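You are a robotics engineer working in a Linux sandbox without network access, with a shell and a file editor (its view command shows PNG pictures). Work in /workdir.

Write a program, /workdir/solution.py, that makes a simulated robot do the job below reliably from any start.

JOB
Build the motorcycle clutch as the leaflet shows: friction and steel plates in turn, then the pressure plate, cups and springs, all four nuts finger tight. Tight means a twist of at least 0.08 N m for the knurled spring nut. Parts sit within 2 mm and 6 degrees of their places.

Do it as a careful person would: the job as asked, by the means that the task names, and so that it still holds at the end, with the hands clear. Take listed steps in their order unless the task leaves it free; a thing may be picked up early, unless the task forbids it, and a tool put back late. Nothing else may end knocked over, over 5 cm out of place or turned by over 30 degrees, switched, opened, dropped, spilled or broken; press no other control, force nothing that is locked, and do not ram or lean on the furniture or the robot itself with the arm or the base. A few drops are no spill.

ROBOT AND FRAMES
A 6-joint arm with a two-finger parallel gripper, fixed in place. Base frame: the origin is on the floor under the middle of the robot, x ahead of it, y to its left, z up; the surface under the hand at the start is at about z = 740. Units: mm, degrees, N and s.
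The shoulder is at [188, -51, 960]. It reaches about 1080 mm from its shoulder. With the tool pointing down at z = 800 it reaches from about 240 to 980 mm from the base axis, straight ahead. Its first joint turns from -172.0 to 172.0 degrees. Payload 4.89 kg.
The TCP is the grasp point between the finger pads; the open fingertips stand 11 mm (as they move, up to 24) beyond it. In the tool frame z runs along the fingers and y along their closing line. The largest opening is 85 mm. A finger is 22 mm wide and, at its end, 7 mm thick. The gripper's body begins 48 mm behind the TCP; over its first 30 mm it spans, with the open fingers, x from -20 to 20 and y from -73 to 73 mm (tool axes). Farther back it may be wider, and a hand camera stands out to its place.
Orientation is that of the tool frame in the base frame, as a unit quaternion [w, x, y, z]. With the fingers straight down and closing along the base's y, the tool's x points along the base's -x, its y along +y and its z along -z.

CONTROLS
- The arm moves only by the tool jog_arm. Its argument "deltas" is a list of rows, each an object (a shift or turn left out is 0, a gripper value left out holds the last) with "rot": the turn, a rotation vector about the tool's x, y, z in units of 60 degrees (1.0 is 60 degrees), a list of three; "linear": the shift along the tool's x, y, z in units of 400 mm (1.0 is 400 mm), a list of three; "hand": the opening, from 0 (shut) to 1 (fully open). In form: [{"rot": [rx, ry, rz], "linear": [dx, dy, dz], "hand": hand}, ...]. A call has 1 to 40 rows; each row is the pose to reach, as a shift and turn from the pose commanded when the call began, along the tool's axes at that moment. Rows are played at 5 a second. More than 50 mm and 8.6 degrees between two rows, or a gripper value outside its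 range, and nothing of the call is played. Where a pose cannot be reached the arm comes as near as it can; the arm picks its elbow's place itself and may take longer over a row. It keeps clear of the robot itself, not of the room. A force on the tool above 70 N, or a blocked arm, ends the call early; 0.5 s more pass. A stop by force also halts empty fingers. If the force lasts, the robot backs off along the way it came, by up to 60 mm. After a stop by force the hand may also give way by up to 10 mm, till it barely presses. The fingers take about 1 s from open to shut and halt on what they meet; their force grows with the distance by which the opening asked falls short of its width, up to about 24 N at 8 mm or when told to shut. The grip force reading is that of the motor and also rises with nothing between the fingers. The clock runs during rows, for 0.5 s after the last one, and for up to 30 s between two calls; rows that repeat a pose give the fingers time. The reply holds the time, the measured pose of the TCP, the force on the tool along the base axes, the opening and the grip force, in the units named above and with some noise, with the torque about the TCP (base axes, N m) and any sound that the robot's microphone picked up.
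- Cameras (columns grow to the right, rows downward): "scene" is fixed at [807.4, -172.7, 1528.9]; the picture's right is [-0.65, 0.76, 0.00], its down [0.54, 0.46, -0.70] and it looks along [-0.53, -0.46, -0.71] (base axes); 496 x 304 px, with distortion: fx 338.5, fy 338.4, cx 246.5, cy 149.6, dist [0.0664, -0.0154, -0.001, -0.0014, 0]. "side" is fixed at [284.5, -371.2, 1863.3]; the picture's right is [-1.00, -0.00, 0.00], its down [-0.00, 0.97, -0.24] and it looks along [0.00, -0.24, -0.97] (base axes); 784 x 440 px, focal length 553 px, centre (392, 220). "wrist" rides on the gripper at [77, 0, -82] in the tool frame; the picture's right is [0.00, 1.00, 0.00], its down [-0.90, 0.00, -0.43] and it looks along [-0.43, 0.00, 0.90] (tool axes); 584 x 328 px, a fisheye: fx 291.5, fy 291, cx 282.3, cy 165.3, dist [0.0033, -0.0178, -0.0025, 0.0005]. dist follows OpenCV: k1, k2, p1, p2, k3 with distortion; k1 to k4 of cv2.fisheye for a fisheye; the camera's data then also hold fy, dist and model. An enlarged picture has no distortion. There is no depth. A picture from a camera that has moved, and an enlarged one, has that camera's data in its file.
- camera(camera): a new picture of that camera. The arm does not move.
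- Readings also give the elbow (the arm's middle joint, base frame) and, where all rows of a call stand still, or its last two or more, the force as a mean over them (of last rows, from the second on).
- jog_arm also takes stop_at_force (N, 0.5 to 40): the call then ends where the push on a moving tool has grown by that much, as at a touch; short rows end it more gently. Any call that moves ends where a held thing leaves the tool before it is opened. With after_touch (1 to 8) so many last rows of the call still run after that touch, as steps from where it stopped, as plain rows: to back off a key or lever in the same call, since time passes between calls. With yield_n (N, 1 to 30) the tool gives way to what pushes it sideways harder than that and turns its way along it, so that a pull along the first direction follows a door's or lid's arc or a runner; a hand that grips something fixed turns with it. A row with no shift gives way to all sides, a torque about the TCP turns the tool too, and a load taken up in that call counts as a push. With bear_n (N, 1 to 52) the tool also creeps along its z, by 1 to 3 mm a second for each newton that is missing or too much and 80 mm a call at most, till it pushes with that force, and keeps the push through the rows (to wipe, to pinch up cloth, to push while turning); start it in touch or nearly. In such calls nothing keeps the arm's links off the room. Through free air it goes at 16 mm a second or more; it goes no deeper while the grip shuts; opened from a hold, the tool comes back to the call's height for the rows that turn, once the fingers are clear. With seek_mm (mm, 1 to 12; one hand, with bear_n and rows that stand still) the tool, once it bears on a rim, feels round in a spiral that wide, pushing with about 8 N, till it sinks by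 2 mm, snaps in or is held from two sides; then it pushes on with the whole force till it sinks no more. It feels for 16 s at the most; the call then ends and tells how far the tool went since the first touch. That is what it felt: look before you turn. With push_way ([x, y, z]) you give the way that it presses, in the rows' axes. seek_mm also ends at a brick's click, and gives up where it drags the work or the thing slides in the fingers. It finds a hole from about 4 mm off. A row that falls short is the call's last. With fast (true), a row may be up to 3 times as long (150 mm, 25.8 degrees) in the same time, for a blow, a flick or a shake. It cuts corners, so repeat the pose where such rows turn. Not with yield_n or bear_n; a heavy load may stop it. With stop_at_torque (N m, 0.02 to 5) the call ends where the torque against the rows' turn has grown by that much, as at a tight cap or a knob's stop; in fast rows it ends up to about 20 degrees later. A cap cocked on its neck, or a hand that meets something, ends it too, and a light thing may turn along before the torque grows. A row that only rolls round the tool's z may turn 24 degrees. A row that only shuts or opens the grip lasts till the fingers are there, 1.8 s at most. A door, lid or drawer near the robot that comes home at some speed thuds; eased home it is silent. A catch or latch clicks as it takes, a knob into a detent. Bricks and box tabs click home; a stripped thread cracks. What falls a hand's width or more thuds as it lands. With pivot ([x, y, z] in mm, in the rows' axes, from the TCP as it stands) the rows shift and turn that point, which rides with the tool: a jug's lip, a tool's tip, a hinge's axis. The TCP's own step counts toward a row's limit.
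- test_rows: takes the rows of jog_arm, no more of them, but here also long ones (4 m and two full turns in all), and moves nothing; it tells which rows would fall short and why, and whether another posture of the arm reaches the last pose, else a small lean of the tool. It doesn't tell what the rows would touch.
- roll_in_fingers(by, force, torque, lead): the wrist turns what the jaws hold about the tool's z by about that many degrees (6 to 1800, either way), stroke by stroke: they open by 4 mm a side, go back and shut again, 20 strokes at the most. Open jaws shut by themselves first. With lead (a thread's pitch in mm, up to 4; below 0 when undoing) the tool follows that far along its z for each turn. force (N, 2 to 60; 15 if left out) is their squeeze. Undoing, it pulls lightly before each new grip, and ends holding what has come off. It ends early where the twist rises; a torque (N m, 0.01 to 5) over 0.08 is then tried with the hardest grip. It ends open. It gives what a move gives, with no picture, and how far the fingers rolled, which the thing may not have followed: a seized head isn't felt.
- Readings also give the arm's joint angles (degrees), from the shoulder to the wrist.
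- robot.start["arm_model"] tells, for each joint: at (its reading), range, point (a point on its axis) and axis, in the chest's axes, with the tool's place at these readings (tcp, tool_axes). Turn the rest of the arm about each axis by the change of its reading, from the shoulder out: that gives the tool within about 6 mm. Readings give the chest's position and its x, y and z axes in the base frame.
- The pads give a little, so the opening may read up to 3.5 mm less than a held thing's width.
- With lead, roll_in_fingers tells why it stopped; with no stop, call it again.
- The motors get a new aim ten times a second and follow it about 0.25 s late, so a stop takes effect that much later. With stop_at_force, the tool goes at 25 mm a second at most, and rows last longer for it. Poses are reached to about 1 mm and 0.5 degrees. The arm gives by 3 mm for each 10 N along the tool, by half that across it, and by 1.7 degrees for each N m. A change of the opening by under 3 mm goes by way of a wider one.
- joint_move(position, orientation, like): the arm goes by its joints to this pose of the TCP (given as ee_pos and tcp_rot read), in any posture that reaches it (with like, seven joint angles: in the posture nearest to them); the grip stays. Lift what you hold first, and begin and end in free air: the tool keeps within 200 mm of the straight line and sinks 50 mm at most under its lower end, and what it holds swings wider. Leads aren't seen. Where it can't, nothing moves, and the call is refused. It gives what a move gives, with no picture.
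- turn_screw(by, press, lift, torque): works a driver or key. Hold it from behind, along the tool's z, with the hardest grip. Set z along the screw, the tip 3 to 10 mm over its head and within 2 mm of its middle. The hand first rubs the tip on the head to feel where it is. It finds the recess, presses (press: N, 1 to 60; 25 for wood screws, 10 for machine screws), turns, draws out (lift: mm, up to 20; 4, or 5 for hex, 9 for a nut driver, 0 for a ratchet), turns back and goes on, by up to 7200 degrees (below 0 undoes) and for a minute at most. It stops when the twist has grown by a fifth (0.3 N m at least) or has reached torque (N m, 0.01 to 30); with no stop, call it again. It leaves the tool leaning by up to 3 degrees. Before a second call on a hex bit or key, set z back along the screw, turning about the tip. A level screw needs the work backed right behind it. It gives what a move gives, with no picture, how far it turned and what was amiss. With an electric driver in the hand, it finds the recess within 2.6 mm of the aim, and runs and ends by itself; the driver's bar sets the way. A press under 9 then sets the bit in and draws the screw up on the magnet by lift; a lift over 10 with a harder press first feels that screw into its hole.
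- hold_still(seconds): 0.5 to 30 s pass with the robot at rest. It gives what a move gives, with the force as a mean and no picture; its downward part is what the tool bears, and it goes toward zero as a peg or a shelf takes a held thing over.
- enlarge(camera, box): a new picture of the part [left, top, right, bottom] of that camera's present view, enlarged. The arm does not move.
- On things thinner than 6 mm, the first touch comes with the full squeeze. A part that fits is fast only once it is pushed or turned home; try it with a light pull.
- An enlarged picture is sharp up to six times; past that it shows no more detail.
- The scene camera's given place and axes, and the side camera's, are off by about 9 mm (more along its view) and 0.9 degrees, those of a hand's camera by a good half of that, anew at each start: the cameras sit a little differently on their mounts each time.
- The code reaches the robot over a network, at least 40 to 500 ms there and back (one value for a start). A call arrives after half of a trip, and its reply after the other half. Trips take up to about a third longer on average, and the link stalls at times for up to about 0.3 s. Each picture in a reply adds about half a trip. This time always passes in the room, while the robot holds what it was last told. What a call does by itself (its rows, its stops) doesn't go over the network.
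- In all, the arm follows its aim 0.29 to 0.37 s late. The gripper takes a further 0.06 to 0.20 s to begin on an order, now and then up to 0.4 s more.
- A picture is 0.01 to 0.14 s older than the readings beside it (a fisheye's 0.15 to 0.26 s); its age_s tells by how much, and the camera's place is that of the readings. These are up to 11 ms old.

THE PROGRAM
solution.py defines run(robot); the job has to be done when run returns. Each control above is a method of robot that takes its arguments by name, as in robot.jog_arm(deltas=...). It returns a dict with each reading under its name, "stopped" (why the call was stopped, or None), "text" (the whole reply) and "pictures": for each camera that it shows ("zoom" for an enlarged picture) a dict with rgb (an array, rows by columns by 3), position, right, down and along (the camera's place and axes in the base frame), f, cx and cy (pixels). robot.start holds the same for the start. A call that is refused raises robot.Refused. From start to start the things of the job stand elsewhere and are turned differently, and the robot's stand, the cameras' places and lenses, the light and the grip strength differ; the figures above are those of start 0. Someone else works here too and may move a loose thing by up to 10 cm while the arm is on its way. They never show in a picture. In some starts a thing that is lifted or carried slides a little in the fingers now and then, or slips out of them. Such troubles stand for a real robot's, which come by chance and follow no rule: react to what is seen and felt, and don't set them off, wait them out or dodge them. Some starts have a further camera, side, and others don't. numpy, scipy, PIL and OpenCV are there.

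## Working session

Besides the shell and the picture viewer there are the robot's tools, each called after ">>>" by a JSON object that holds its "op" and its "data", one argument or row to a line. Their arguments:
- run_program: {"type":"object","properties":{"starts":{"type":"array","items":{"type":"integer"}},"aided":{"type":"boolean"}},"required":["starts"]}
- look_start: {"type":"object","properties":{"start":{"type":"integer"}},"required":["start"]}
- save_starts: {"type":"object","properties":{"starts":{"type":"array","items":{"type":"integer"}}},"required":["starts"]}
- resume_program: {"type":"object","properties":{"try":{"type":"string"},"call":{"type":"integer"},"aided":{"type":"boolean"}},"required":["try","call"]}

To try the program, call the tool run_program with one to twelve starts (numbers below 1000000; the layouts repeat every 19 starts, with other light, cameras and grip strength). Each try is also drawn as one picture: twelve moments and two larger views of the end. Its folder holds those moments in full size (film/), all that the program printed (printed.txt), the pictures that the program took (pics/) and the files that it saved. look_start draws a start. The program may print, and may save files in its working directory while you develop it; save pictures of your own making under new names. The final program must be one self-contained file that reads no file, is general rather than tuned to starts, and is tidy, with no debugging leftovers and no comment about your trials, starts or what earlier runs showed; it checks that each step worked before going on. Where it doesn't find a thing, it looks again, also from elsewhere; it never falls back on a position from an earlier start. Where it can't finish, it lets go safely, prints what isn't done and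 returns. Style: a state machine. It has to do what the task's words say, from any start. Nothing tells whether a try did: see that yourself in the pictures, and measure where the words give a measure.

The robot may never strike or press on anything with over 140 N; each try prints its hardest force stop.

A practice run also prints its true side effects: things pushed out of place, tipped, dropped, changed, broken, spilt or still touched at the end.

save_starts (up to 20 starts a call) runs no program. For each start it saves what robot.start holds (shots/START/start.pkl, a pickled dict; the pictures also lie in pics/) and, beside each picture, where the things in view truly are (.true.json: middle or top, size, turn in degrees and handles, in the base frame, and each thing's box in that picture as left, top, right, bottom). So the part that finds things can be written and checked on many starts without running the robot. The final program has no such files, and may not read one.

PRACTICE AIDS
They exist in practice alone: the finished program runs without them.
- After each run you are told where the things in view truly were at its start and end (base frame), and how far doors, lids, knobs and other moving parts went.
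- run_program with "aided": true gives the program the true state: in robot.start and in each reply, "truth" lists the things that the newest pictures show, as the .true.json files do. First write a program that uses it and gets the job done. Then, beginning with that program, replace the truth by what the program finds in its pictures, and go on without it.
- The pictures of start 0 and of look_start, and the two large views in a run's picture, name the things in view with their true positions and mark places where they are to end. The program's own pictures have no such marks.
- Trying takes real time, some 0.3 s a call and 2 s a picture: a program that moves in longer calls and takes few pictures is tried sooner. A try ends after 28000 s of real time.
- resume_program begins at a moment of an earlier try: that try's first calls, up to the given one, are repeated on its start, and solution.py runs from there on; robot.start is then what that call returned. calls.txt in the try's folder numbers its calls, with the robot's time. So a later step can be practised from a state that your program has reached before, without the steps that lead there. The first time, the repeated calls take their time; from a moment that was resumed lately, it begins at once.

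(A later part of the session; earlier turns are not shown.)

View /workdir/v/m_side_0.png

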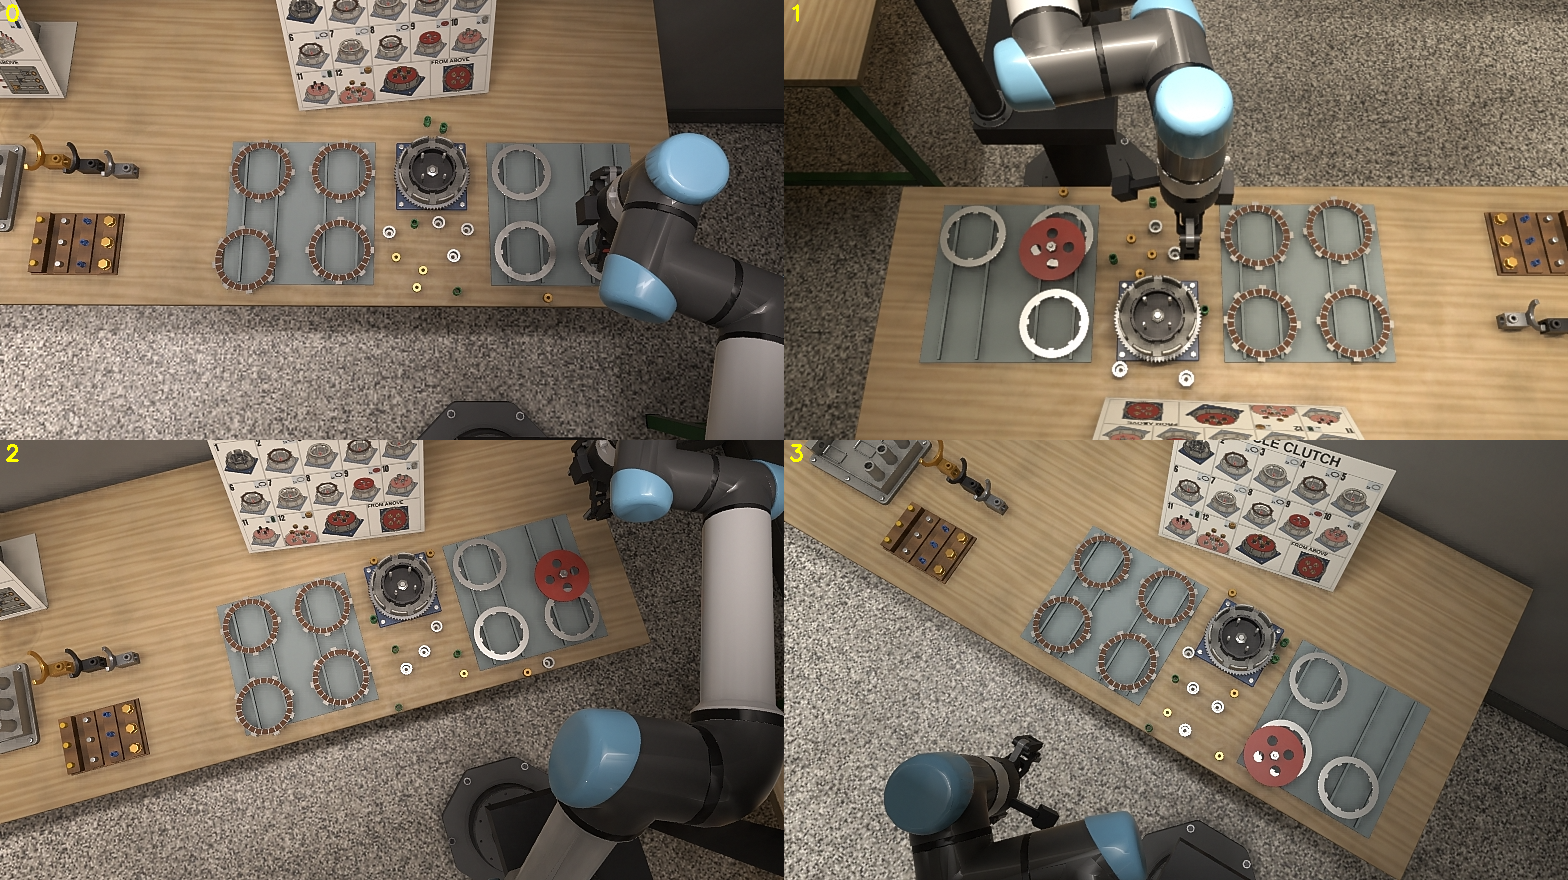

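View /workdir/v/m_scene_0.png

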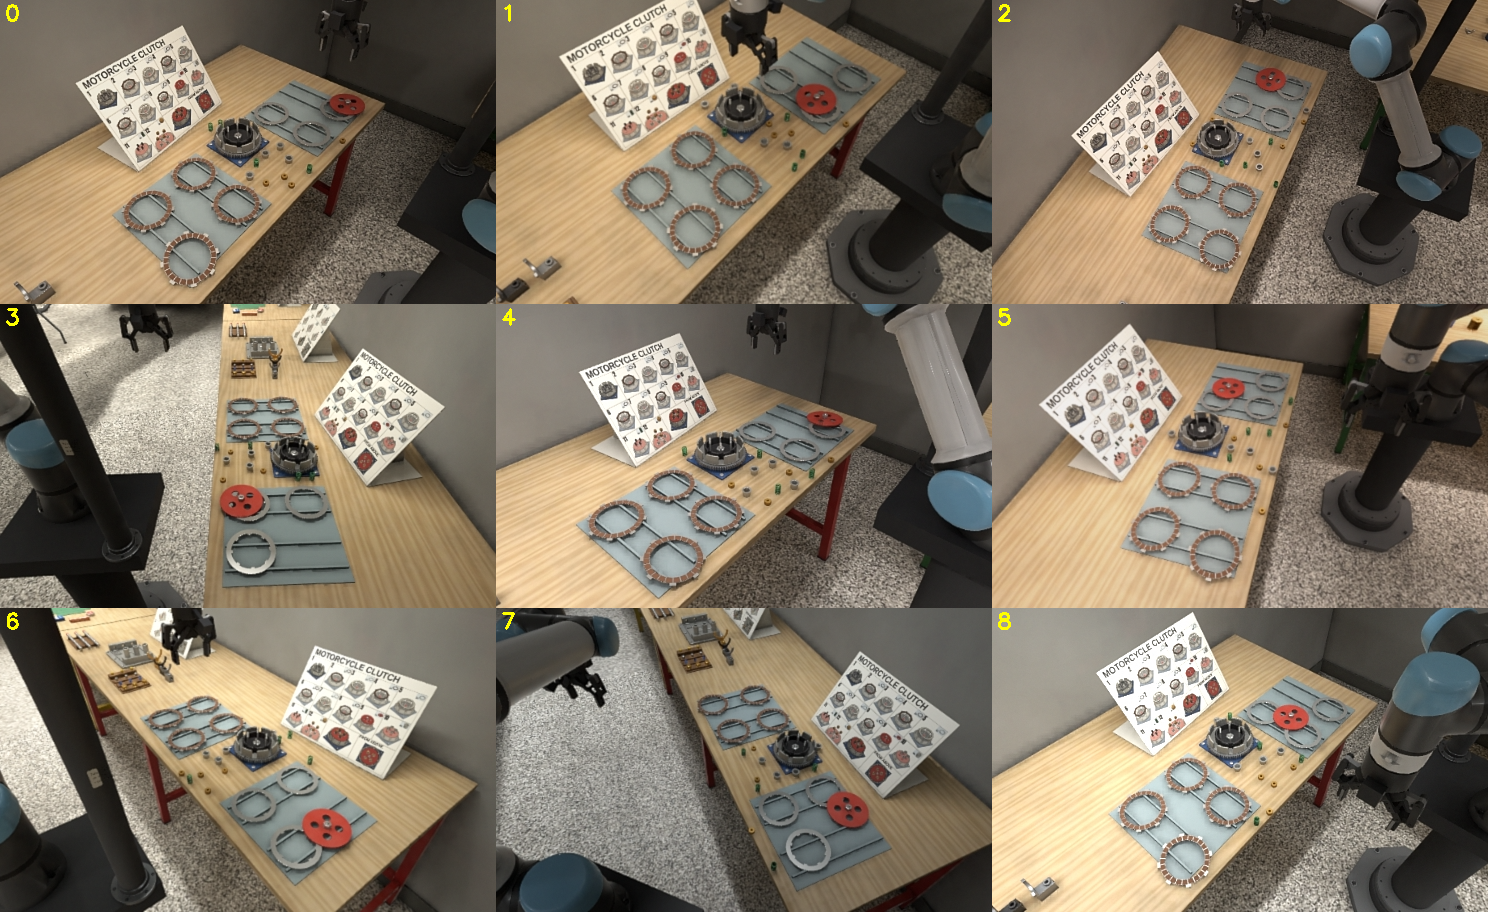

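View /workdir/v/m_side_4.png

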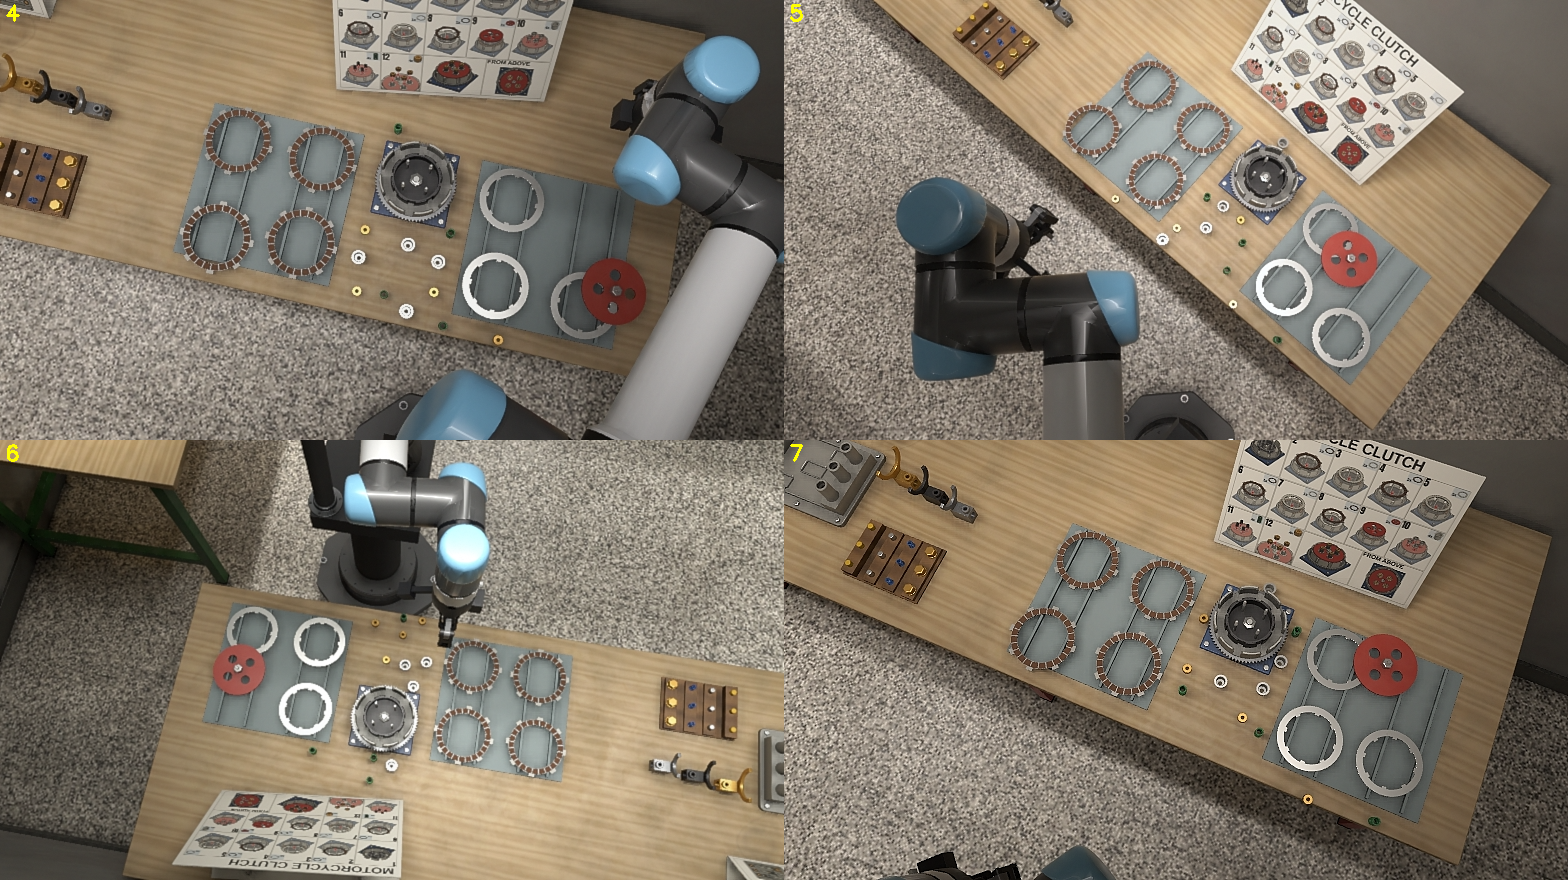

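View /workdir/v/m_scene_9.png

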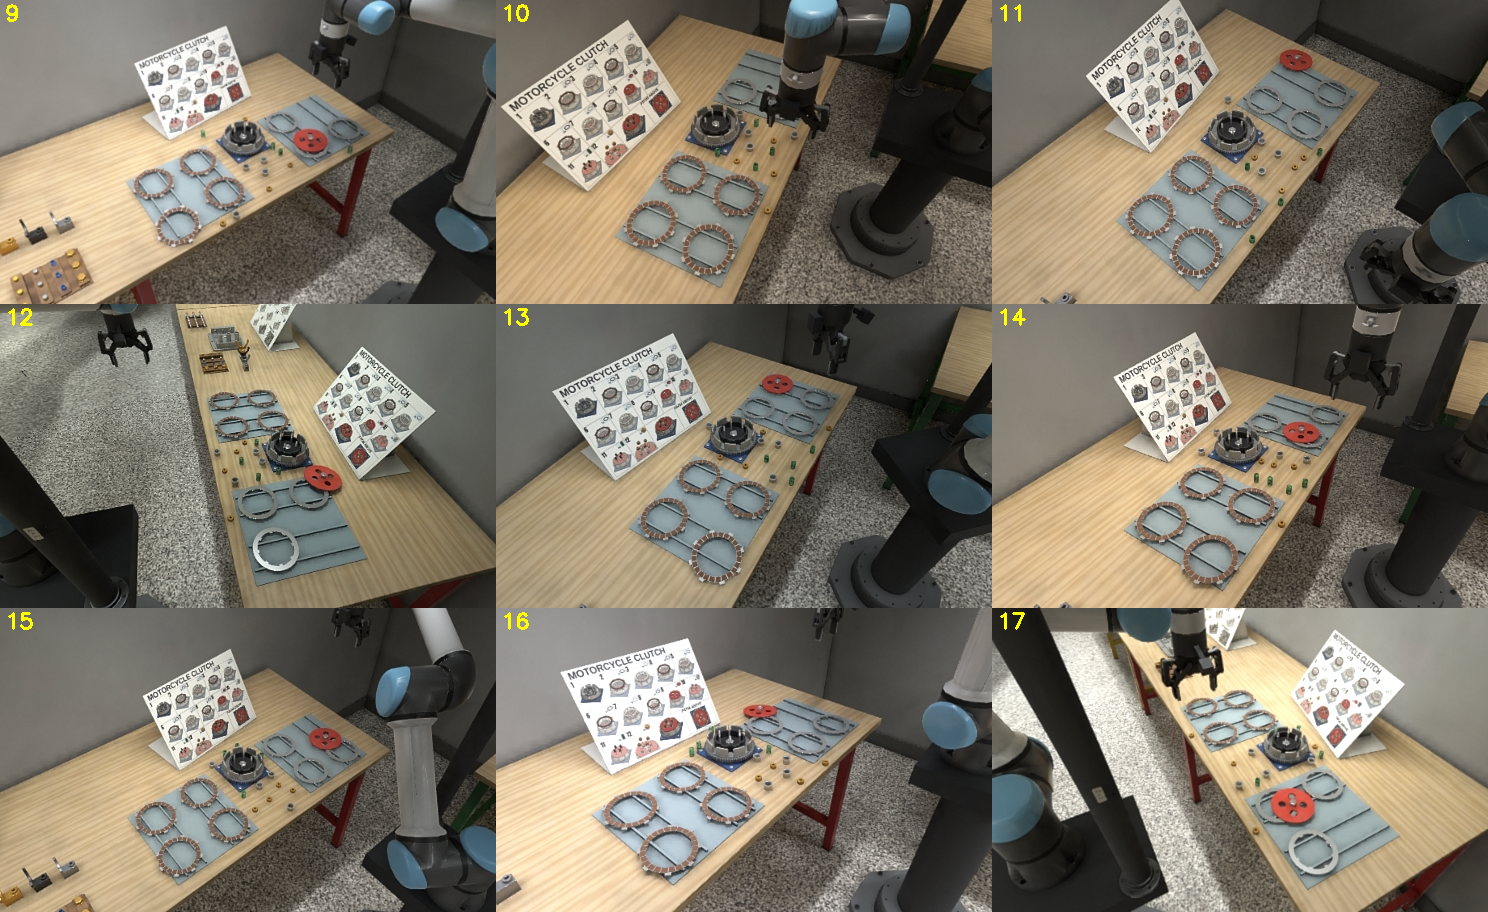

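```bash
cd /workdir; python3 -c "
import json,pickle
for i in range(19):
    T={}
    for c in ['scene','wrist','side']:
        d=json.load(open(f'shots/{i}/pics/000_{c}.true.json'))
        for k,v in d.items():
            if isinstance(v,list):
                for x in v: T[(x['name'],tuple(x['centre']))]=x
    s=pickle.load(open(f'shots/{i}/start.pkl','rb'))
    print(i,s['ee_pos'],s['tcp_rot'],s['joint angles'],s['chest position'], s['arm_model']['point'][1])
    for n in sorted(set(k[0] for k in T)):
        print('   ',n[:9],' '.join('%d,%d,%d/%d%s'%(*x['centre'],x['yaw'],'T%d'%x['tilt'] if x['tilt'] else '') for k,x in T.items() if k[0]==n))
"
```

```text
0 [-20.8, -560.0, 1045.8] [0.0, 0.0, 1.0, 0.0] [-111.9, 9.3, 0.0, 94.3, 103.6, 90.0, -111.9] [-0.1, 0.0, 959.9] [188.0, -51.5, 0.0]
    clutch sp 213,-861,755/-89 157,-494,755/-16 242,-633,755/75 178,-846,755/-35
    friction  395,-577,755/180 395,-747,755/176 587,-557,753/-171T6 565,-747,755/177
    pressure  -200,-563,766/27
    spring cu 294,-615,750/-92 192,-635,750/-116 162,-566,750/-167 133,-621,750/-135
    steel clu 15,-577,754/-177 15,-747,754/178 -156,-577,754/-179
1 [305.1, -512.8, 1053.7] [0.0, 0.0, 1.0, 0.0] [-78.1, 9.4, 0.0, 92.9, 102.3, 90.0, -78.1] [-0.2, -0.1, 959.9] [195.0, 28.4, 0.0]
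    clutch sp 340,-575,755/-47 242,-357,755/8 292,-346,755/-9 169,-475,755/85
    friction  445,-427,755/180 445,-597,755/176 605,-416,755/-177 615,-597,755/177
    pressure  52,-455,766/-131
    spring cu 286,-465,750/-97 248,-410,750/139 189,-681,750/105 306,-696,750/101
    steel clu 65,-427,754/-177 65,-597,754/178 -105,-427,754/-179
2 [-148.8, -761.7, 990.7] [0.0, 0.0, 1.0, 0.0] [-115.1, 42.7, 0.0, 53.1, 95.8, 90.0, -115.1] [-0.0, 0.0, 960.2] [185.0, -58.5, 0.0]
    clutch sp 126,-558,755/-64 289,-686,755/66 259,-606,755/-119 287,-476,755/-113
    friction  395,-577,755/180 395,-747,755/176 576,-560,755/-169 565,-747,755/177
    pressure  -161,-670,766/140T2
    spring cu 154,-631,750/-98 197,-583,750/61 247,-556,750/164 -67,-483,750/-4
    steel clu 15,-577,754/-177 15,-747,754/178 -155,-576,754/-180
3 [431.1, -192.9, 1076.9] [0.0, 0.0, 1.0, -0.001] [-46.1, -12.5, 0.0, 110.7, 98.3, 90.1, -46.1] [-0.1, -0.0, 960.1] [159.4, 95.7, 0.0]
    clutch sp 168,-641,755/-31 335,-496,755/-169 331,-376,755/-47 167,-686,755/-23
    friction  445,-477,755/180 445,-647,755/176 615,-477,755/-175 615,-647,755/177
    pressure  75,-457,766/168
    spring cu 339,-560,750/-81 226,-489,750/158 262,-410,750/-82 292,-497,750/50
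    steel clu 65,-477,754/-177 65,-647,754/178 -90,-478,754/-177
4 [-105.5, -768.8, 990.8] [0.0, 0.0, 1.0, 0.0] [-112.0, 42.1, 0.0, 54.0, 96.2, 90.0, -111.9] [-0.0, -0.3, 960.1] [188.0, -51.6, 0.0]
    clutch sp 262,-790,755/-87 98,-432,755/-139 218,-465,755/149 118,-606,755/78
    friction  395,-527,755/180 395,-697,755/176 555,-502,754/-177T7 565,-697,755/177
    pressure  -207,-565,766/-131T6
    spring cu 131,-547,750/-130 281,-523,750/-148 170,-443,750/56 193,-567,750/-113
    steel clu 15,-527,754/-177 15,-697,754/178 -155,-527,754/-179
5 [537.9, -284.2, 1097.1] [0.0, 0.0, 1.0, 0.0] [-44.7, 6.7, 0.0, 89.5, 96.2, 90.0, -44.7] [-0.1, -0.0, 960.1] [157.0, 98.1, 0.0]
    clutch sp 428,-622,755/-4 298,-593,755/179 106,-477,755/-50 285,-522,755/110
    friction  545,-577,755/180 545,-747,755/176 741,-571,755/-176 715,-747,755/177
    pressure  93,-722,766/-90T2
    spring cu 386,-630,750/-120 383,-565,750/-41 377,-842,750/147 440,-480,750/91
    steel clu 165,-577,754/-177 165,-748,754/179 4,-573,754/-179
6 [257.2, -534.5, 1081.4] [0.0, 0.0, 1.0, 0.0] [-83.3, 8.9, 0.0, 89.4, 98.3, 90.0, -83.3] [-0.1, 0.0, 959.9] [197.1, 16.0, 0.0]
    clutch sp 146,-837,755/11 159,-433,755/-20 146,-786,755/-25 3,-792,755/26
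    friction  345,-527,755/180 345,-697,755/176 507,-529,755/-177 515,-697,755/177
    pressure  -213,-629,765/-2T2
    spring cu 190,-796,750/-90 232,-537,750/-67 182,-552,750/-16 210,-602,750/-127
    steel clu -35,-527,754/-177 -35,-697,754/178 -205,-526,754/180
7 [493.0, 292.9, 1031.0] [0.0, 0.0, 1.0, 0.0] [19.2, 4.0, 0.0, 102.5, 106.5, 90.0, 19.2] [0.0, 0.0, 959.9] [14.6, 130.3, 0.0]
    clutch sp 728,-358,755/-34 571,-205,755/-115 341,-335,755/174 703,-101,755/-24
    friction  793,-23,755/-135 914,-143,755/-139 907,118,755/-132 1034,-23,755/-138
    pressure  599,-491,766/-26T2
    spring cu 832,-346,750/27 691,-177,750/-63 646,-247,750/-171 683,-302,750/133
    steel clu 525,-291,754/-132 645,-412,754/-137 426,-410,754/-130
8 [480.6, -244.5, 1079.7] [0.0, 0.0, 1.0, 0.0] [-46.2, -2.6, 0.0, 101.8, 99.2, 90.0, -46.2] [0.2, -0.0, 960.0] [159.5, 95.6, 0.0]
    clutch sp 215,-822,755/110 209,-517,755/106 480,-480,755/-7 255,-652,755/-5
    friction  495,-577,755/-180 495,-747,755/176 687,-549,753/-171T6 665,-747,755/177
    pressure  76,-655,766/146
    spring cu 370,-649,750/149 293,-607,750/-172 262,-840,750/-100 226,-587,750/36
    steel clu 115,-577,754/-177 115,-747,754/178 -55,-577,754/-179
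9 [183.5, -542.4, 1072.9] [0.0, 0.0, 1.0, 0.0] [-91.1, 7.3, 0.0, 92.6, 99.8, 90.0, -91.1] [-0.1, 0.1, 959.7] [198.0, -2.7, 0.0]
    clutch sp 281,-656,755/-110 454,-864,755/124 65,-480,755/-156 278,-616,755/21
    friction  545,-577,755/-180 545,-747,755/176 732,-548,753/-176T7 715,-747,755/177
    pressure  149,-599,766/96
    spring cu 422,-628,750/-175 351,-620,750/-79 567,-478,750/-73 383,-569,750/-84
    steel clu 166,-578,754/-178 165,-747,754/178 -5,-577,754/-179
10 [427.7, -420.8, 1023.8] [0.0, 0.0, 1.0, 0.0] [-62.7, 9.1, 0.0, 97.7, 106.9, 90.0, -62.7] [0.0, -0.1, 959.7] [182.7, 63.2, 0.0]
    clutch sp 388,-643,755/-110 314,-492,755/-144 228,-582,755/154 388,-515,755/69
    friction  495,-527,755/-180 495,-697,755/176 665,-527,755/-175 665,-697,755/177
    pressure  -112,-546,766/58
    spring cu 276,-588,750/-145 326,-561,750/-95 224,-451,750/-26 212,-649,750/25
    steel clu 115,-527,754/-177 115,-697,754/178 -54,-526,754/-179
11 [486.7, -172.9, 1013.5] [0.0, 0.0, 1.0, 0.0] [-38.9, -4.0, 0.0, 113.2, 109.2, 90.0, -38.9] [-0.1, 0.0, 960.0] [146.8, 107.3, 0.0]
    clutch sp 358,-480,755/11 497,-479,755/-84 321,-628,755/-33 139,-480,755/-141
    friction  445,-577,755/180 445,-747,755/176 615,-577,755/-175 615,-747,755/177
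    pressure  -175,-770,760/-39T8
    spring cu 217,-648,750/171 144,-847,750/142 308,-583,750/-153 223,-581,750/63
    steel clu 65,-577,754/-177 65,-747,754/178 -105,-577,754/-179
12 [535.5, -265.5, 1045.9] [0.0, 0.0, 1.0, 0.0] [-43.4, 6.4, 0.0, 97.5, 103.9, 90.0, -43.4] [-0.1, -0.0, 959.9] [154.9, 100.2, 0.0]
    clutch sp 299,-568,755/129 222,-681,755/-144 380,-646,755/-94 212,-606,755/96
    friction  495,-577,755/180 495,-747,755/176 681,-580,755/-177 665,-747,755/177
    pressure  162,-818,762/139T11
    spring cu 281,-639,750/56 332,-631,750/162 364,-491,750/159 216,-526,750/-130
    steel clu 115,-577,754/-177 115,-747,754/178 -45,-583,754/178
13 [392.3, -249.9, 1102.1] [0.0, -0.001, 1.0, 0.0] [-55.8, -13.3, 0.0, 107.6, 94.3, 90.0, -55.8] [0.2, 0.2, 960.0] [174.1, 77.6, 0.0]
    clutch sp 443,-216,755/-137 516,-262,755/174 356,-262,755/-56 470,-156,755/-10
    friction  617,-128,755/-135 737,-249,755/-139 741,19,753/-136T6 857,-128,755/-138
    pressure  349,-638,764/-161
    spring cu 510,-343,750/120 458,-316,750/-128 522,-183,750/43 665,-464,750/-71
    steel clu 348,-397,754/-132 468,-517,754/-137 234,-510,754/-136
14 [357.8, -302.1, 1070.3] [0.0, 0.0, 1.0, 0.0] [-63.8, -11.4, 0.0, 110.9, 99.5, 90.0, -63.8] [0.1, 0.0, 960.1] [183.8, 61.0, 0.0]
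    clutch sp 386,-416,755/106 393,-520,755/4 338,-388,755/64 384,-478,755/70
    friction  495,-477,755/180 495,-647,755/176 688,-473,755/-171 665,-647,755/177
    pressure  108,-504,766/158
    spring cu 263,-760,750/-46 232,-428,750/65 380,-738,750/-34 256,-511,750/-138
    steel clu 115,-477,754/-177 115,-647,754/178 -55,-477,754/-179
15 [-256.8, -732.0, 1120.4] [0.0, 0.0, 1.0, 0.0] [-123.1, 47.0, 0.0, 26.3, 73.3, 90.0, -123.1] [0.2, 0.1, 959.8] [175.6, -75.3, 0.0]
    clutch sp 152,-841,755/-118 280,-642,755/139 112,-743,755/-55 211,-840,755/66
    friction  395,-577,755/180 395,-747,755/176 581,-581,755/-176 565,-747,755/177
    pressure  -149,-659,766/-97T2
    spring cu 144,-650,750/149 210,-638,750/-87 282,-827,750/-119 189,-502,750/-166
    steel clu 15,-577,754/-177 15,-747,754/178 -156,-576,754/-178
16 [567.5, -32.7, 1033.7] [0.0, 0.0, 1.0, 0.0] [-18.9, 1.9, 0.0, 104.2, 106.2, 90.0, -19.0] [-0.0, 0.1, 960.0] [104.8, 130.5, 0.0]
    clutch sp 724,409,755/-63 757,319,755/-87 715,447,755/7 544,280,755/-165
    friction  477,545,755/-90 647,545,755/-94 477,735,755/-87 647,715,755/-93
    pressure  725,94,760/163T9
    spring cu 435,338,750/22 443,416,750/88 547,334,750/-171 473,285,750/-87
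    steel clu 477,165,754/-87 647,165,754/-92 476,11,754/-88
17 [154.4, -433.5, 1078.6] [0.0, 0.0, 1.0, 0.0] [-95.3, -8.7, 0.0, 107.5, 98.7, 90.0, -95.3] [-0.0, 0.0, 959.9] [197.4, -12.7, 0.0]
    clutch sp 245,-753,755/7 225,-846,755/-138 66,-572,755/149 69,-828,755/141
    friction  345,-577,755/180 345,-747,755/176 533,-585,755/-179 515,-747,755/177
    pressure  -61,-615,766/14
    spring cu 61,-780,750/2 199,-626,750/-107 84,-616,750/6 84,-515,750/-120
    steel clu -36,-578,754/-177 -35,-747,754/178 -205,-577,754/-179
18 [306.5, -553.2, 1098.0] [0.0, 0.0, 1.0, 0.0] [-78.8, 13.6, 0.0, 81.2, 94.8, 90.0, -78.8] [0.0, 0.1, 960.1] [195.4, 26.9, 0.0]
    clutch sp 398,-480,755/26 269,-528,755/63 264,-490,755/10 361,-489,755/145
    friction  495,-527,755/-180 495,-697,755/176 684,-506,753/179T6 665,-697,755/177
    pressure  65,-522,766/97
    spring cu 238,-422,750/-104 346,-794,750/-16 296,-591,750/122 245,-576,750/-84
    steel clu 118,-527,754/-175 115,-697,754/178 -59,-525,754/178
```

```bash
mkdir -p /workdir/dev; cd /workdir; cat > dev/base.py <<'EOF'
import numpy as np, cv2, pickle, time
from scipy.spatial.transform import Rotation as Rot

def q2R(q): return Rot.from_quat([q[1],q[2],q[3],q[0]]).as_matrix()
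def R2q(R):
    x,y,z,w=Rot.from_matrix(R).as_quat(); return [float(w),float(x),float(y),float(z)]
def Rz(a): return Rot.from_euler('z',a,degrees=True).as_matrix()
DOWN=np.diag([-1.,1.,-1.])
def down(yaw=0,pitch=0,roll=0): return Rz(yaw)@DOWN@Rot.from_euler('y',pitch,degrees=True).as_matrix()@Rot.from_euler('x',roll,degrees=True).as_matrix()

class A:
    def __init__(s,robot):
        s.r=robot; s.last=robot.start; s.p=np.array(s.last['ee_pos'],float); s.R=q2R(s.last['tcp_rot']); s.hand=s.last['grip_width']/85; s.n=0
    def take(s,o,tag=''):
        s.last=o
        print(tag,'t',o['time_s'],'p',o['ee_pos'],'F',o['contact_force'],'T',o['ft_torque'],'w',o['grip_width'],'gf',o['grip_force'],'stop',o['stopped'],list(o.get('pictures',{}).keys()))
        return o
    def sync(s):
        s.p=np.array(s.last['ee_pos'],float); s.R=q2R(s.last['tcp_rot'])
    def go(s,p=None,R=None,hand=None,step=40,astep=8,hold=0,tag='',**kw):
        p=s.p if p is None else np.array(p,float); R=s.R if R is None else R
        d=s.R.T@(p-s.p); rv=Rot.from_matrix(s.R.T@R).as_rotvec(degrees=True)
        n=max(1,int(np.ceil(np.linalg.norm(d)/step)),int(np.ceil(np.linalg.norm(rv)/astep)))
        if n+hold>40:
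            s.go(s.p+(p-s.p)/2,s.R@Rot.from_rotvec(rv/2,degrees=True).as_matrix(),hand,step,astep,0,tag,**kw)
            if s.last['stopped']: return s.last
            return s.go(p,R,hand,step,astep,hold,tag,**kw)
        if hand is not None: s.hand=hand
        rows=[{'linear':list(d*k/n/400),'rot':list(rv*k/n/60),'hand':float(s.hand)} for k in list(range(1,n+1))+[n]*hold]
        o=s.take(s.r.jog_arm(deltas=rows,**kw),tag)
        if o['stopped']: s.sync()
        else: s.p=p; s.R=R
        return o
    def save(s,name,pic,extra=None):
        cv2.imwrite(name+'.png',pic['rgb'][:,:,::-1])
        d=dict(pic); d['ee']=s.last['ee_pos']; d['q']=s.last['tcp_rot']; d['truth']=s.last.get('truth'); d['extra']=extra
        pickle.dump(d,open(name+'.pkl','wb'))
    def shot(s,name,cam='wrist'):
        o=s.r.camera(camera=cam); s.last=o; pic=o['pictures'][cam]; s.save(name,pic); return pic
    def zoom(s,name,box,cam='wrist'):
        o=s.r.enlarge(camera=cam,box=[int(b) for b in box]); s.last=o; pic=o['pictures']['zoom']; s.save(name,pic)
        print(name,{k:(v if k!='rgb' else v.shape) for k,v in pic.items()}); return pic
EOF
cat > dev/e1.py <<'EOF'
def run(robot):
    a=A(robot)
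    a.zoom('leaf_scene',[70,20,230,175],'scene')
    # basket about (205,-747)
    t=time.time()
    o=a.go([205,-700,1000],down(90))
    print(o['text'], time.time()-t)
    a.shot('w1')
    o=a.go([205,-750,1000],down(-90,0),hold=1)
    a.shot('w2')
    o=a.go([205,-750,1000],down(-90,-30),hold=1)
    a.shot('w3')
    o=a.go([205,-750,1000],down(-90,30),hold=1)
    a.shot('w4')
    o=a.go([205,-747,880],down(-90,0),hold=1)
    a.shot('w5')
    a.zoom('z5',[182,40,382,240])
    a.zoom('z6',[0,0,584,328])
    print(a.last['text'])
EOF
cat dev/base.py dev/e1.py > solution.py
```

```text
(no output)
```

>>> {"op": "run_program", "data": {
  "starts": [0],
  "aided": true
}}

```text
start 0: the program crashed; ended at 1 s after 1 calls; force stops 0; side effects: none; picture: runs/002_start0/film.png
truly, at the start (base frame, mm): friction plate middle [395.0, -577.0, 755.0], turned 180.0 degrees; steel clutch plate middle [15.0, -577.0, 754.0], turned -177.0 degrees; friction plate middle [395.0, -747.0, 755.0], turned 176.0 degrees; steel clutch plate middle [15.0, -747.0, 754.0], turned 178.0 degrees; friction plate middle [587.0, -557.0, 753.0], turned -171.0 degrees; steel clutch plate middle [-156.0, -577.0, 754.0], turned -179.0 degrees; friction plate middle [565.0, -747.0, 755.0], turned 177.0 degrees; pressure plate middle [-200.0, -563.0, 766.0], turned 27.0 degrees; spring cup middle [294.0, -615.0, 750.0], turned -92.0 degrees; clutch spring middle [213.0, -861.0, 755.0], turned -89.0 degrees; spring cup middle [192.0, -635.0, 750.0], turned -116.0 degrees; clutch spring middle [157.0, -494.0, 755.0], turned -16.0 degrees; spring cup middle [162.0, -566.0, 750.0], turned -167.0 degrees; clutch spring middle [242.0, -633.0, 755.0], turned 75.0 degrees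; spring cup middle [133.0, -621.0, 750.0], turned -135.0 degrees; clutch spring middle [178.0, -846.0, 755.0], turned -35.0 degrees
truly, at the end (base frame, mm): friction plate middle [395.0, -577.0, 755.0], turned 180.0 degrees; steel clutch plate middle [15.0, -577.0, 754.0], turned -177.0 degrees; friction plate middle [395.0, -747.0, 755.0], turned 176.0 degrees; steel clutch plate middle [15.0, -747.0, 754.0], turned 178.0 degrees; friction plate middle [587.0, -557.0, 753.0], turned -171.0 degrees; steel clutch plate middle [-156.0, -577.0, 754.0], turned -179.0 degrees; friction plate middle [565.0, -747.0, 755.0], turned 177.0 degrees; pressure plate middle [-200.0, -563.0, 766.0], turned 27.0 degrees; spring cup middle [294.0, -615.0, 750.0], turned -92.0 degrees; clutch spring middle [213.0, -861.0, 755.0], turned -89.0 degrees; spring cup middle [192.0, -635.0, 750.0], turned -116.0 degrees; clutch spring middle [157.0, -494.0, 755.0], turned -16.0 degrees; spring cup middle [162.0, -566.0, 750.0], turned -167.0 degrees; clutch spring middle [242.0, -633.0, 755.0], turned 75.0 degrees; spring cup middle [133.0, -621.0, 750.0], turned -135.0 degrees; clutch spring middle [178.0, -846.0, 755.0], turned -35.0 degrees
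Traceback (most recent call last):
  File "solution.py", line 45, in run
    a.zoom('leaf_scene',[70,20,230,175],'scene')
    ~~~~~~^^^^^^^^^^^^^^^^^^^^^^^^^^^^^^^^^^^^^^
  File "solution.py", line 41, in zoom
    o=s.r.enlarge(camera=cam,box=[int(b) for b in box]); s.last=o; pic=o['pictures']['zoom']; s.save(name,pic)
                                                                                              ~~~~~~^^^^^^^^^^
  File "solution.py", line 36, in save
    d=dict(pic); d['ee']=s.last['ee_pos']; d['q']=s.last['tcp_rot']; d['truth']=s.last.get('truth'); d['extra']=extra
                         ~~~~~~^^^^^^^^^^
KeyError: 'ee_pos'
```

```bash
cd /workdir; python3 - <<'EOF'
s=open('dev/base.py').read()
s=s.replace("d['truth']=s.last.get('truth')","d['truth']=s.truth")
s=s.replace("s.last=o; pic=o['pictures'][cam]","s.truth=o.get('truth'); pic=o['pictures'][cam]")
s=s.replace("s.last=o; pic=o['pictures']['zoom']","s.truth=o.get('truth'); s.txt=o['text']; pic=o['pictures']['zoom']")
open('dev/base.py','w').write(s)
EOF
sed -i "s/print(a.last\['text'\])/print(a.txt)/" dev/e1.py
cat dev/base.py dev/e1.py > solution.py
```

```text
(no output)
```

>>> {"op": "run_program", "data": {
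  "starts": [0],
  "aided": true
}}

```text
start 0: the program ran to its end; ended at 23 s after 13 calls; force stops 0; side effects: none; picture: runs/003_start0/film.png
truly, at the start (base frame, mm): friction plate middle [395.0, -577.0, 755.0], turned 180.0 degrees; steel clutch plate middle [15.0, -577.0, 754.0], turned -177.0 degrees; friction plate middle [395.0, -747.0, 755.0], turned 176.0 degrees; steel clutch plate middle [15.0, -747.0, 754.0], turned 178.0 degrees; friction plate middle [587.0, -557.0, 753.0], turned -171.0 degrees; steel clutch plate middle [-156.0, -577.0, 754.0], turned -179.0 degrees; friction plate middle [565.0, -747.0, 755.0], turned 177.0 degrees; pressure plate middle [-200.0, -563.0, 766.0], turned 27.0 degrees; spring cup middle [294.0, -615.0, 750.0], turned -92.0 degrees; clutch spring middle [213.0, -861.0, 755.0], turned -89.0 degrees; spring cup middle [192.0, -635.0, 750.0], turned -116.0 degrees; clutch spring middle [157.0, -494.0, 755.0], turned -16.0 degrees; spring cup middle [162.0, -566.0, 750.0], turned -167.0 degrees; clutch spring middle [242.0, -633.0, 755.0], turned 75.0 degrees; spring cup middle [133.0, -621.0, 750.0], turned -135.0 degrees; clutch spring middle [178.0, -846.0, 755.0], turned -35.0 degrees
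truly, at the end (base frame, mm): friction plate middle [395.0, -577.0, 755.0], turned 180.0 degrees; steel clutch plate middle [15.0, -577.0, 754.0], turned -177.0 degrees; friction plate middle [395.0, -747.0, 755.0], turned 176.0 degrees; steel clutch plate middle [15.0, -747.0, 754.0], turned 178.0 degrees; friction plate middle [587.0, -557.0, 753.0], turned -171.0 degrees; steel clutch plate middle [-156.0, -577.0, 754.0], turned -179.0 degrees; friction plate middle [565.0, -747.0, 755.0], turned 177.0 degrees; pressure plate middle [-200.0, -563.0, 766.0], turned 27.0 degrees; spring cup middle [294.0, -615.0, 750.0], turned -92.0 degrees; clutch spring middle [213.0, -861.0, 755.0], turned -89.0 degrees; spring cup middle [192.0, -635.0, 750.0], turned -116.0 degrees; clutch spring middle [157.0, -494.0, 755.0], turned -16.0 degrees; spring cup middle [162.0, -566.0, 750.0], turned -167.0 degrees; clutch spring middle [242.0, -633.0, 755.0], turned 75.0 degrees; spring cup middle [133.0, -621.0, 750.0], turned -135.0 degrees; clutch spring middle [178.0, -846.0, 755.0], turned -35.0 degrees
leaf_scene {'position': array([ 807.4, -172.7, 1528.9]), 'right': array([-0.6504,  0.7596,  0.    ]), 'down': array([ 0.5401,  0.4624, -0.7032]), 'along': array([-0.5341, -0.4574, -0.711 ]), 'f': 672.5, 'cx': 436.1, 'cy': 254.7, 'age_s': 0.101, 'rgb': (305, 496, 3)}
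 t 4.2 p [197.2, -693.6, 1001.2] F [-0.3, -0.5, -0.8] T [-0.01, -0.02, -0.03] w 85.0 gf 0.2 stop None []
time_s: 4.2
ee_pos: [197.2, -693.6, 1001.2]
tcp_rot: [-0.002, -0.68, 0.733, 0.002]
contact_force: [-0.3, -0.5, -0.8]
ft_torque: [-0.01, -0.02, -0.03]
grip_width: 85.0
grip_force: 0.2
joint angles: [-89.6, 29.9, 0.0, 72.6, 102.5, 90.3, -175.3]
elbow: [67.6, -212.6, 1324.9]
out of reach, approached as far as the arm can: row 12 (row 12: joint 6 at its end (1 is at the shoulder); short by 10.0 mm and 4.0 degrees)
joints allow a turn about the tool's z of: [350.0, 0.0]
chest position: [-0.1, 0.0, 959.9]
chest axes: [[1.0, 0.0001, 0.0], [-0.0001, 1.0, 0.0], [0.0, 0.0, 1.0]] 2.3651201725006104
 t 10.8 p [193.2, -743.6, 1001.8] F [0.6, 0.3, 0.1] T [0.01, 0.0, 0.02] w 85.0 gf 0.0 stop None []
 t 13.8 p [193.6, -743.6, 1001.8] F [-0.1, 0.6, -0.8] T [-0.06, -0.04, -0.01] w 85.0 gf 0.0 stop None []
 t 17.4 p [193.1, -743.2, 1001.8] F [-0.3, 0.0, 0.4] T [-0.04, 0.01, -0.02] w 85.0 gf 0.1 stop None []
 t 20.6 p [192.4, -748.2, 882.0] F [0.7, 0.7, 0.1] T [-0.01, -0.04, 0.0] w 85.0 gf 0.1 stop None []
z5 {'position': array([ 199.2, -666.3,  957.9]), 'right': array([ 0.997 , -0.0763, -0.0025]), 'down': array([-0.0652, -0.8679,  0.4923]), 'along': array([-0.0397, -0.4908, -0.8704]), 'f': 762.8, 'cx': 292.7, 'cy': 370.8, 'age_s': 0.23, 'rgb': (584, 584, 3)}
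z6 {'position': array([ 199.2, -666.3,  958. ]), 'right': array([ 0.997 , -0.0763, -0.0025]), 'down': array([-0.0652, -0.8679,  0.4924]), 'along': array([-0.0398, -0.4909, -0.8704]), 'f': 136.2, 'cx': 291.8, 'cy': 291.8, 'age_s': 0.247, 'rgb': (584, 584, 3)}
0.47 times; it has an f, cx and cy of its own
```

```bash
cd /workdir; ls runs/003_start0 runs/003_start0/*/; cat runs/003_start0/calls.txt | cut -c1-200; cd runs/003_start0; python3 -c "
import cv2, numpy as np
ims=[cv2.imread(n+'.png') for n in ['w1','w2','w3','w4','w5','leaf_scene']]
M=np.zeros((328*3,584*2,3),np.uint8)
for k,im in enumerate(ims): M[k//2*328:k//2*328+im.shape[0],k%2*584:k%2*584+im.shape[1]]=im
cv2.imwrite('/workdir/v/a.png',M)
cv2.imwrite('/workdir/v/b.png',np.hstack([cv2.imread('z5.png'),cv2.imread('z6.png')]))
"
```

```text
runs/003_start0:
calls.txt
film
film.png
leaf_scene.pkl
leaf_scene.png
pics
printed.txt
solution.py
w1.pkl
w1.png
w2.pkl
w2.png
w3.pkl
w3.png
w4.pkl
w4.png
w5.pkl
w5.png
z5.pkl
z5.png
z6.pkl
z6.png

runs/003_start0/film/:
00_0s.png
01_0s.png
02_11s.png
03_11s.png
04_11s.png
05_18s.png
06_18s.png
07_23s.png
08_23s.png
09_23s.png
10_23s.png
11_23s.png

runs/003_start0/pics/:
000_scene.json
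000_scene.png
000_side.json
000_side.png
000_wrist.json
000_wrist.png
001_zoom.json
001_zoom.png
003_wrist.json
003_wrist.png
006_wrist.json
006_wrist.png
008_wrist.json
008_wrist.png
011_wrist.json
011_wrist.png
013_wrist.json
013_wrist.png
014_zoom.json
014_zoom.png
015_zoom.json
015_zoom.png
1 0.3 s enlarge
2 4.2 s jog_arm
3 4.7 s camera
4 10.8 s jog_arm
5 11.4 s camera
6 13.8 s jog_arm
7 14.3 s camera
8 17.4 s jog_arm
9 17.9 s camera
10 20.6 s jog_arm
11 21.1 s camera
12 22.0 s enlarge
13 22.8 s enlarge
```

View /workdir/v/a.png

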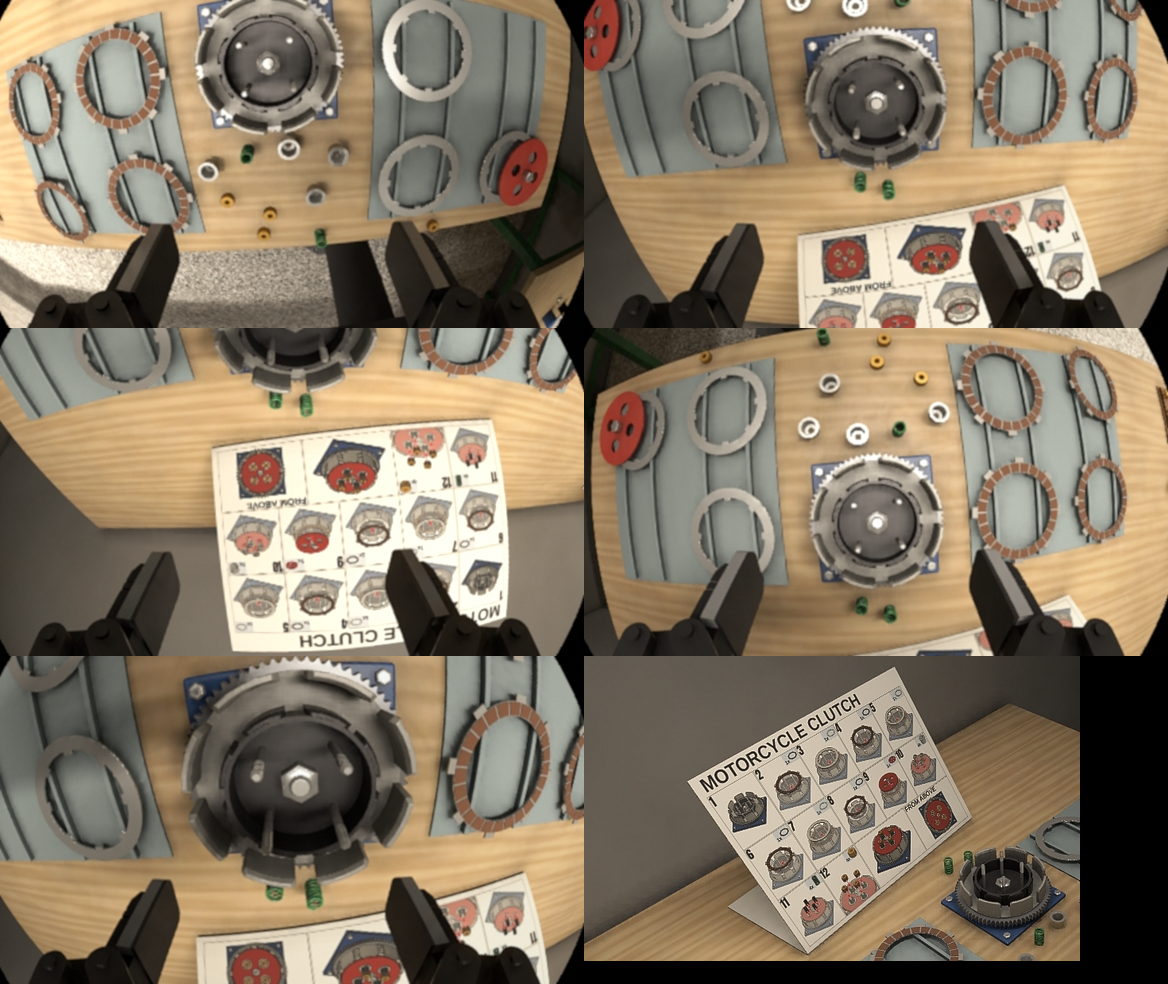

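View /workdir/v/b.png

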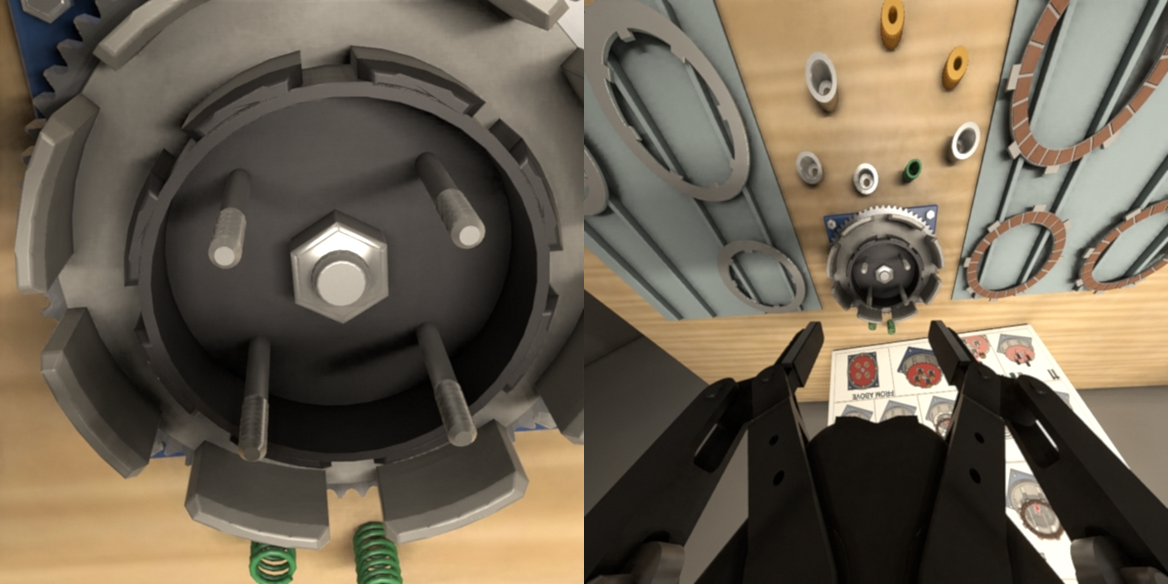

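```bash
cd /workdir; cat >> dev/base.py <<'EOF'

def proj(pic,P):
    P=np.atleast_2d(np.array(P,float))-pic['position']
    x,y,z=P@pic['right'],P@pic['down'],P@pic['along']
    if pic.get('model')=='fisheye':
        r=np.hypot(x,y); th=np.arctan2(r,z); k=pic['dist']
        td=th*(1+k[0]*th**2+k[1]*th**4+k[2]*th**6+k[3]*th**8); s=td/np.maximum(r,1e-9)
        return np.stack([pic['cx']+pic['f']*x*s,pic['cy']+pic['fy']*y*s],-1)
    return np.stack([pic['cx']+pic['f']*x/z,pic['cy']+pic['f']*y/z],-1)
CAMP=np.array([77.,0,-82]); CAMR=np.array([[0,1,0],[-0.9031,0,-0.4294],[-0.4294,0,0.9031]]).T
def wristcam(a):
    w=dict(a.r.start['pictures']['wrist']); R=q2R(a.last['tcp_rot']); p=np.array(a.last['ee_pos'])
    w['position']=p+R@CAMP; M=R@CAMR; w['right'],w['down'],w['along']=M.T
    return w
def zoom_at(a,name,P,rad):
    w=wristcam(a); u=proj(w,P)[0]; h=max(25,291*np.arctan(rad/np.linalg.norm(np.array(P)-w['position'])))
    b=[max(0,u[0]-h),max(0,u[1]-h),min(584,u[0]+h),min(328,u[1]+h)]
    return a.zoom(name,b)
def aim(P,dist,yaw,pitch):
    R=down(yaw,pitch); along=R@CAMR[:,2]
    return np.array(P)-along*dist-R@CAMP,R
EOF
sed -i "s/        print(name,{k:(v if k!='rgb' else v.shape) for k,v in pic.items()}); return pic/        return pic/" dev/base.py
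cat > dev/e1.py <<'EOF'
def run(robot):
    a=A(robot)
    a.go([205,-720,1020],down(-90,-30),hold=1)
    a.zoom('l1',[220,90,370,220]); a.zoom('l2',[360,90,510,220]); a.zoom('l3',[220,190,370,325]);  a.zoom('l4',[360,190,510,325])
    a.zoom('s1',[280,0,500,112],'side')
    B=[205,-747,780]
    a.go(*aim(B,260,-90,25.4),hold=2); zoom_at(a,'b_top',B,100)
    for k,(dx,dy) in enumerate([(1,1),(1,-1),(-1,1),(-1,-1)]): zoom_at(a,'b_top%d'%k,np.array(B)+[dx*40,dy*40,0],50)
    a.go(*aim(B,260,-90,-15),hold=2); zoom_at(a,'b_obl',B,100)
    a.go(*aim(B,300,-90,-40),hold=2); zoom_at(a,'b_side',B,100); zoom_at(a,'cup_side',[192,-635,750],45)
    a.go(*aim(B,300,-90,0),hold=0)
    P=[395,-747,755]
    a.go(*aim(P,250,-90,25.4),hold=2); zoom_at(a,'f_top',P,85)
    P=[15,-747,755]
    a.go(*aim(P,250,-90,25.4),hold=2); zoom_at(a,'s_top',P,85)
    P=[-200,-563,766]
    a.go(*aim(P,250,-90,25.4),hold=2); zoom_at(a,'p_top',P,85)
    a.go(*aim(P,260,-135,-35),hold=2); zoom_at(a,'p_side',P,85)
    P=[230,-580,750]
    a.go(*aim(P,250,-90,25.4),hold=2); zoom_at(a,'c_top',P,110);zoom_at(a,'c_top2',[215,-635,750],45);zoom_at(a,'n_top',[245,-510,750],45)
    a.go(*aim(P,260,-90,-35),hold=2); zoom_at(a,'n_side',[245,-510,750],45)
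    P=[565,-577,755]
    a.go(*aim(P,300,-90,-10),hold=0)
    a.go(*aim(P,280,-90,-40),hold=2); zoom_at(a,'f_side',P,110)
EOF
cat dev/base.py dev/e1.py > solution.py
cat > dev/mont.py <<'EOF'
import sys,cv2,numpy as np
def mont(files,out,c=2,scale=1,rot=False):
    ims=[cv2.imread(f) if isinstance(f,str) else f for f in files]
    if rot: ims=[np.ascontiguousarray(i[::-1,::-1]) for i in ims]
    if scale!=1: ims=[cv2.resize(i,None,fx=scale,fy=scale,interpolation=cv2.INTER_AREA if scale<1 else cv2.INTER_CUBIC) for i in ims]
    H=max(i.shape[0] for i in ims);W=max(i.shape[1] for i in ims)
    M=np.zeros((H*((len(ims)+c-1)//c),W*c,3),np.uint8)
    for k,im in enumerate(ims):
        im=im.copy()
        if isinstance(files[k],str): cv2.putText(im,files[k].split('/')[-1][:-4],(3,14),0,0.45,(0,255,255),1)
        M[(k//c)*H:(k//c)*H+im.shape[0],(k%c)*W:(k%c)*W+im.shape[1]]=im
    cv2.imwrite(out,M)
if __name__=='__main__':
    mont([f if f.endswith('.png') else f+'.png' for f in sys.argv[4:]],sys.argv[1],int(sys.argv[2]),abs(float(sys.argv[3])),float(sys.argv[3])<0)
EOF
```

```text
(no output)
```

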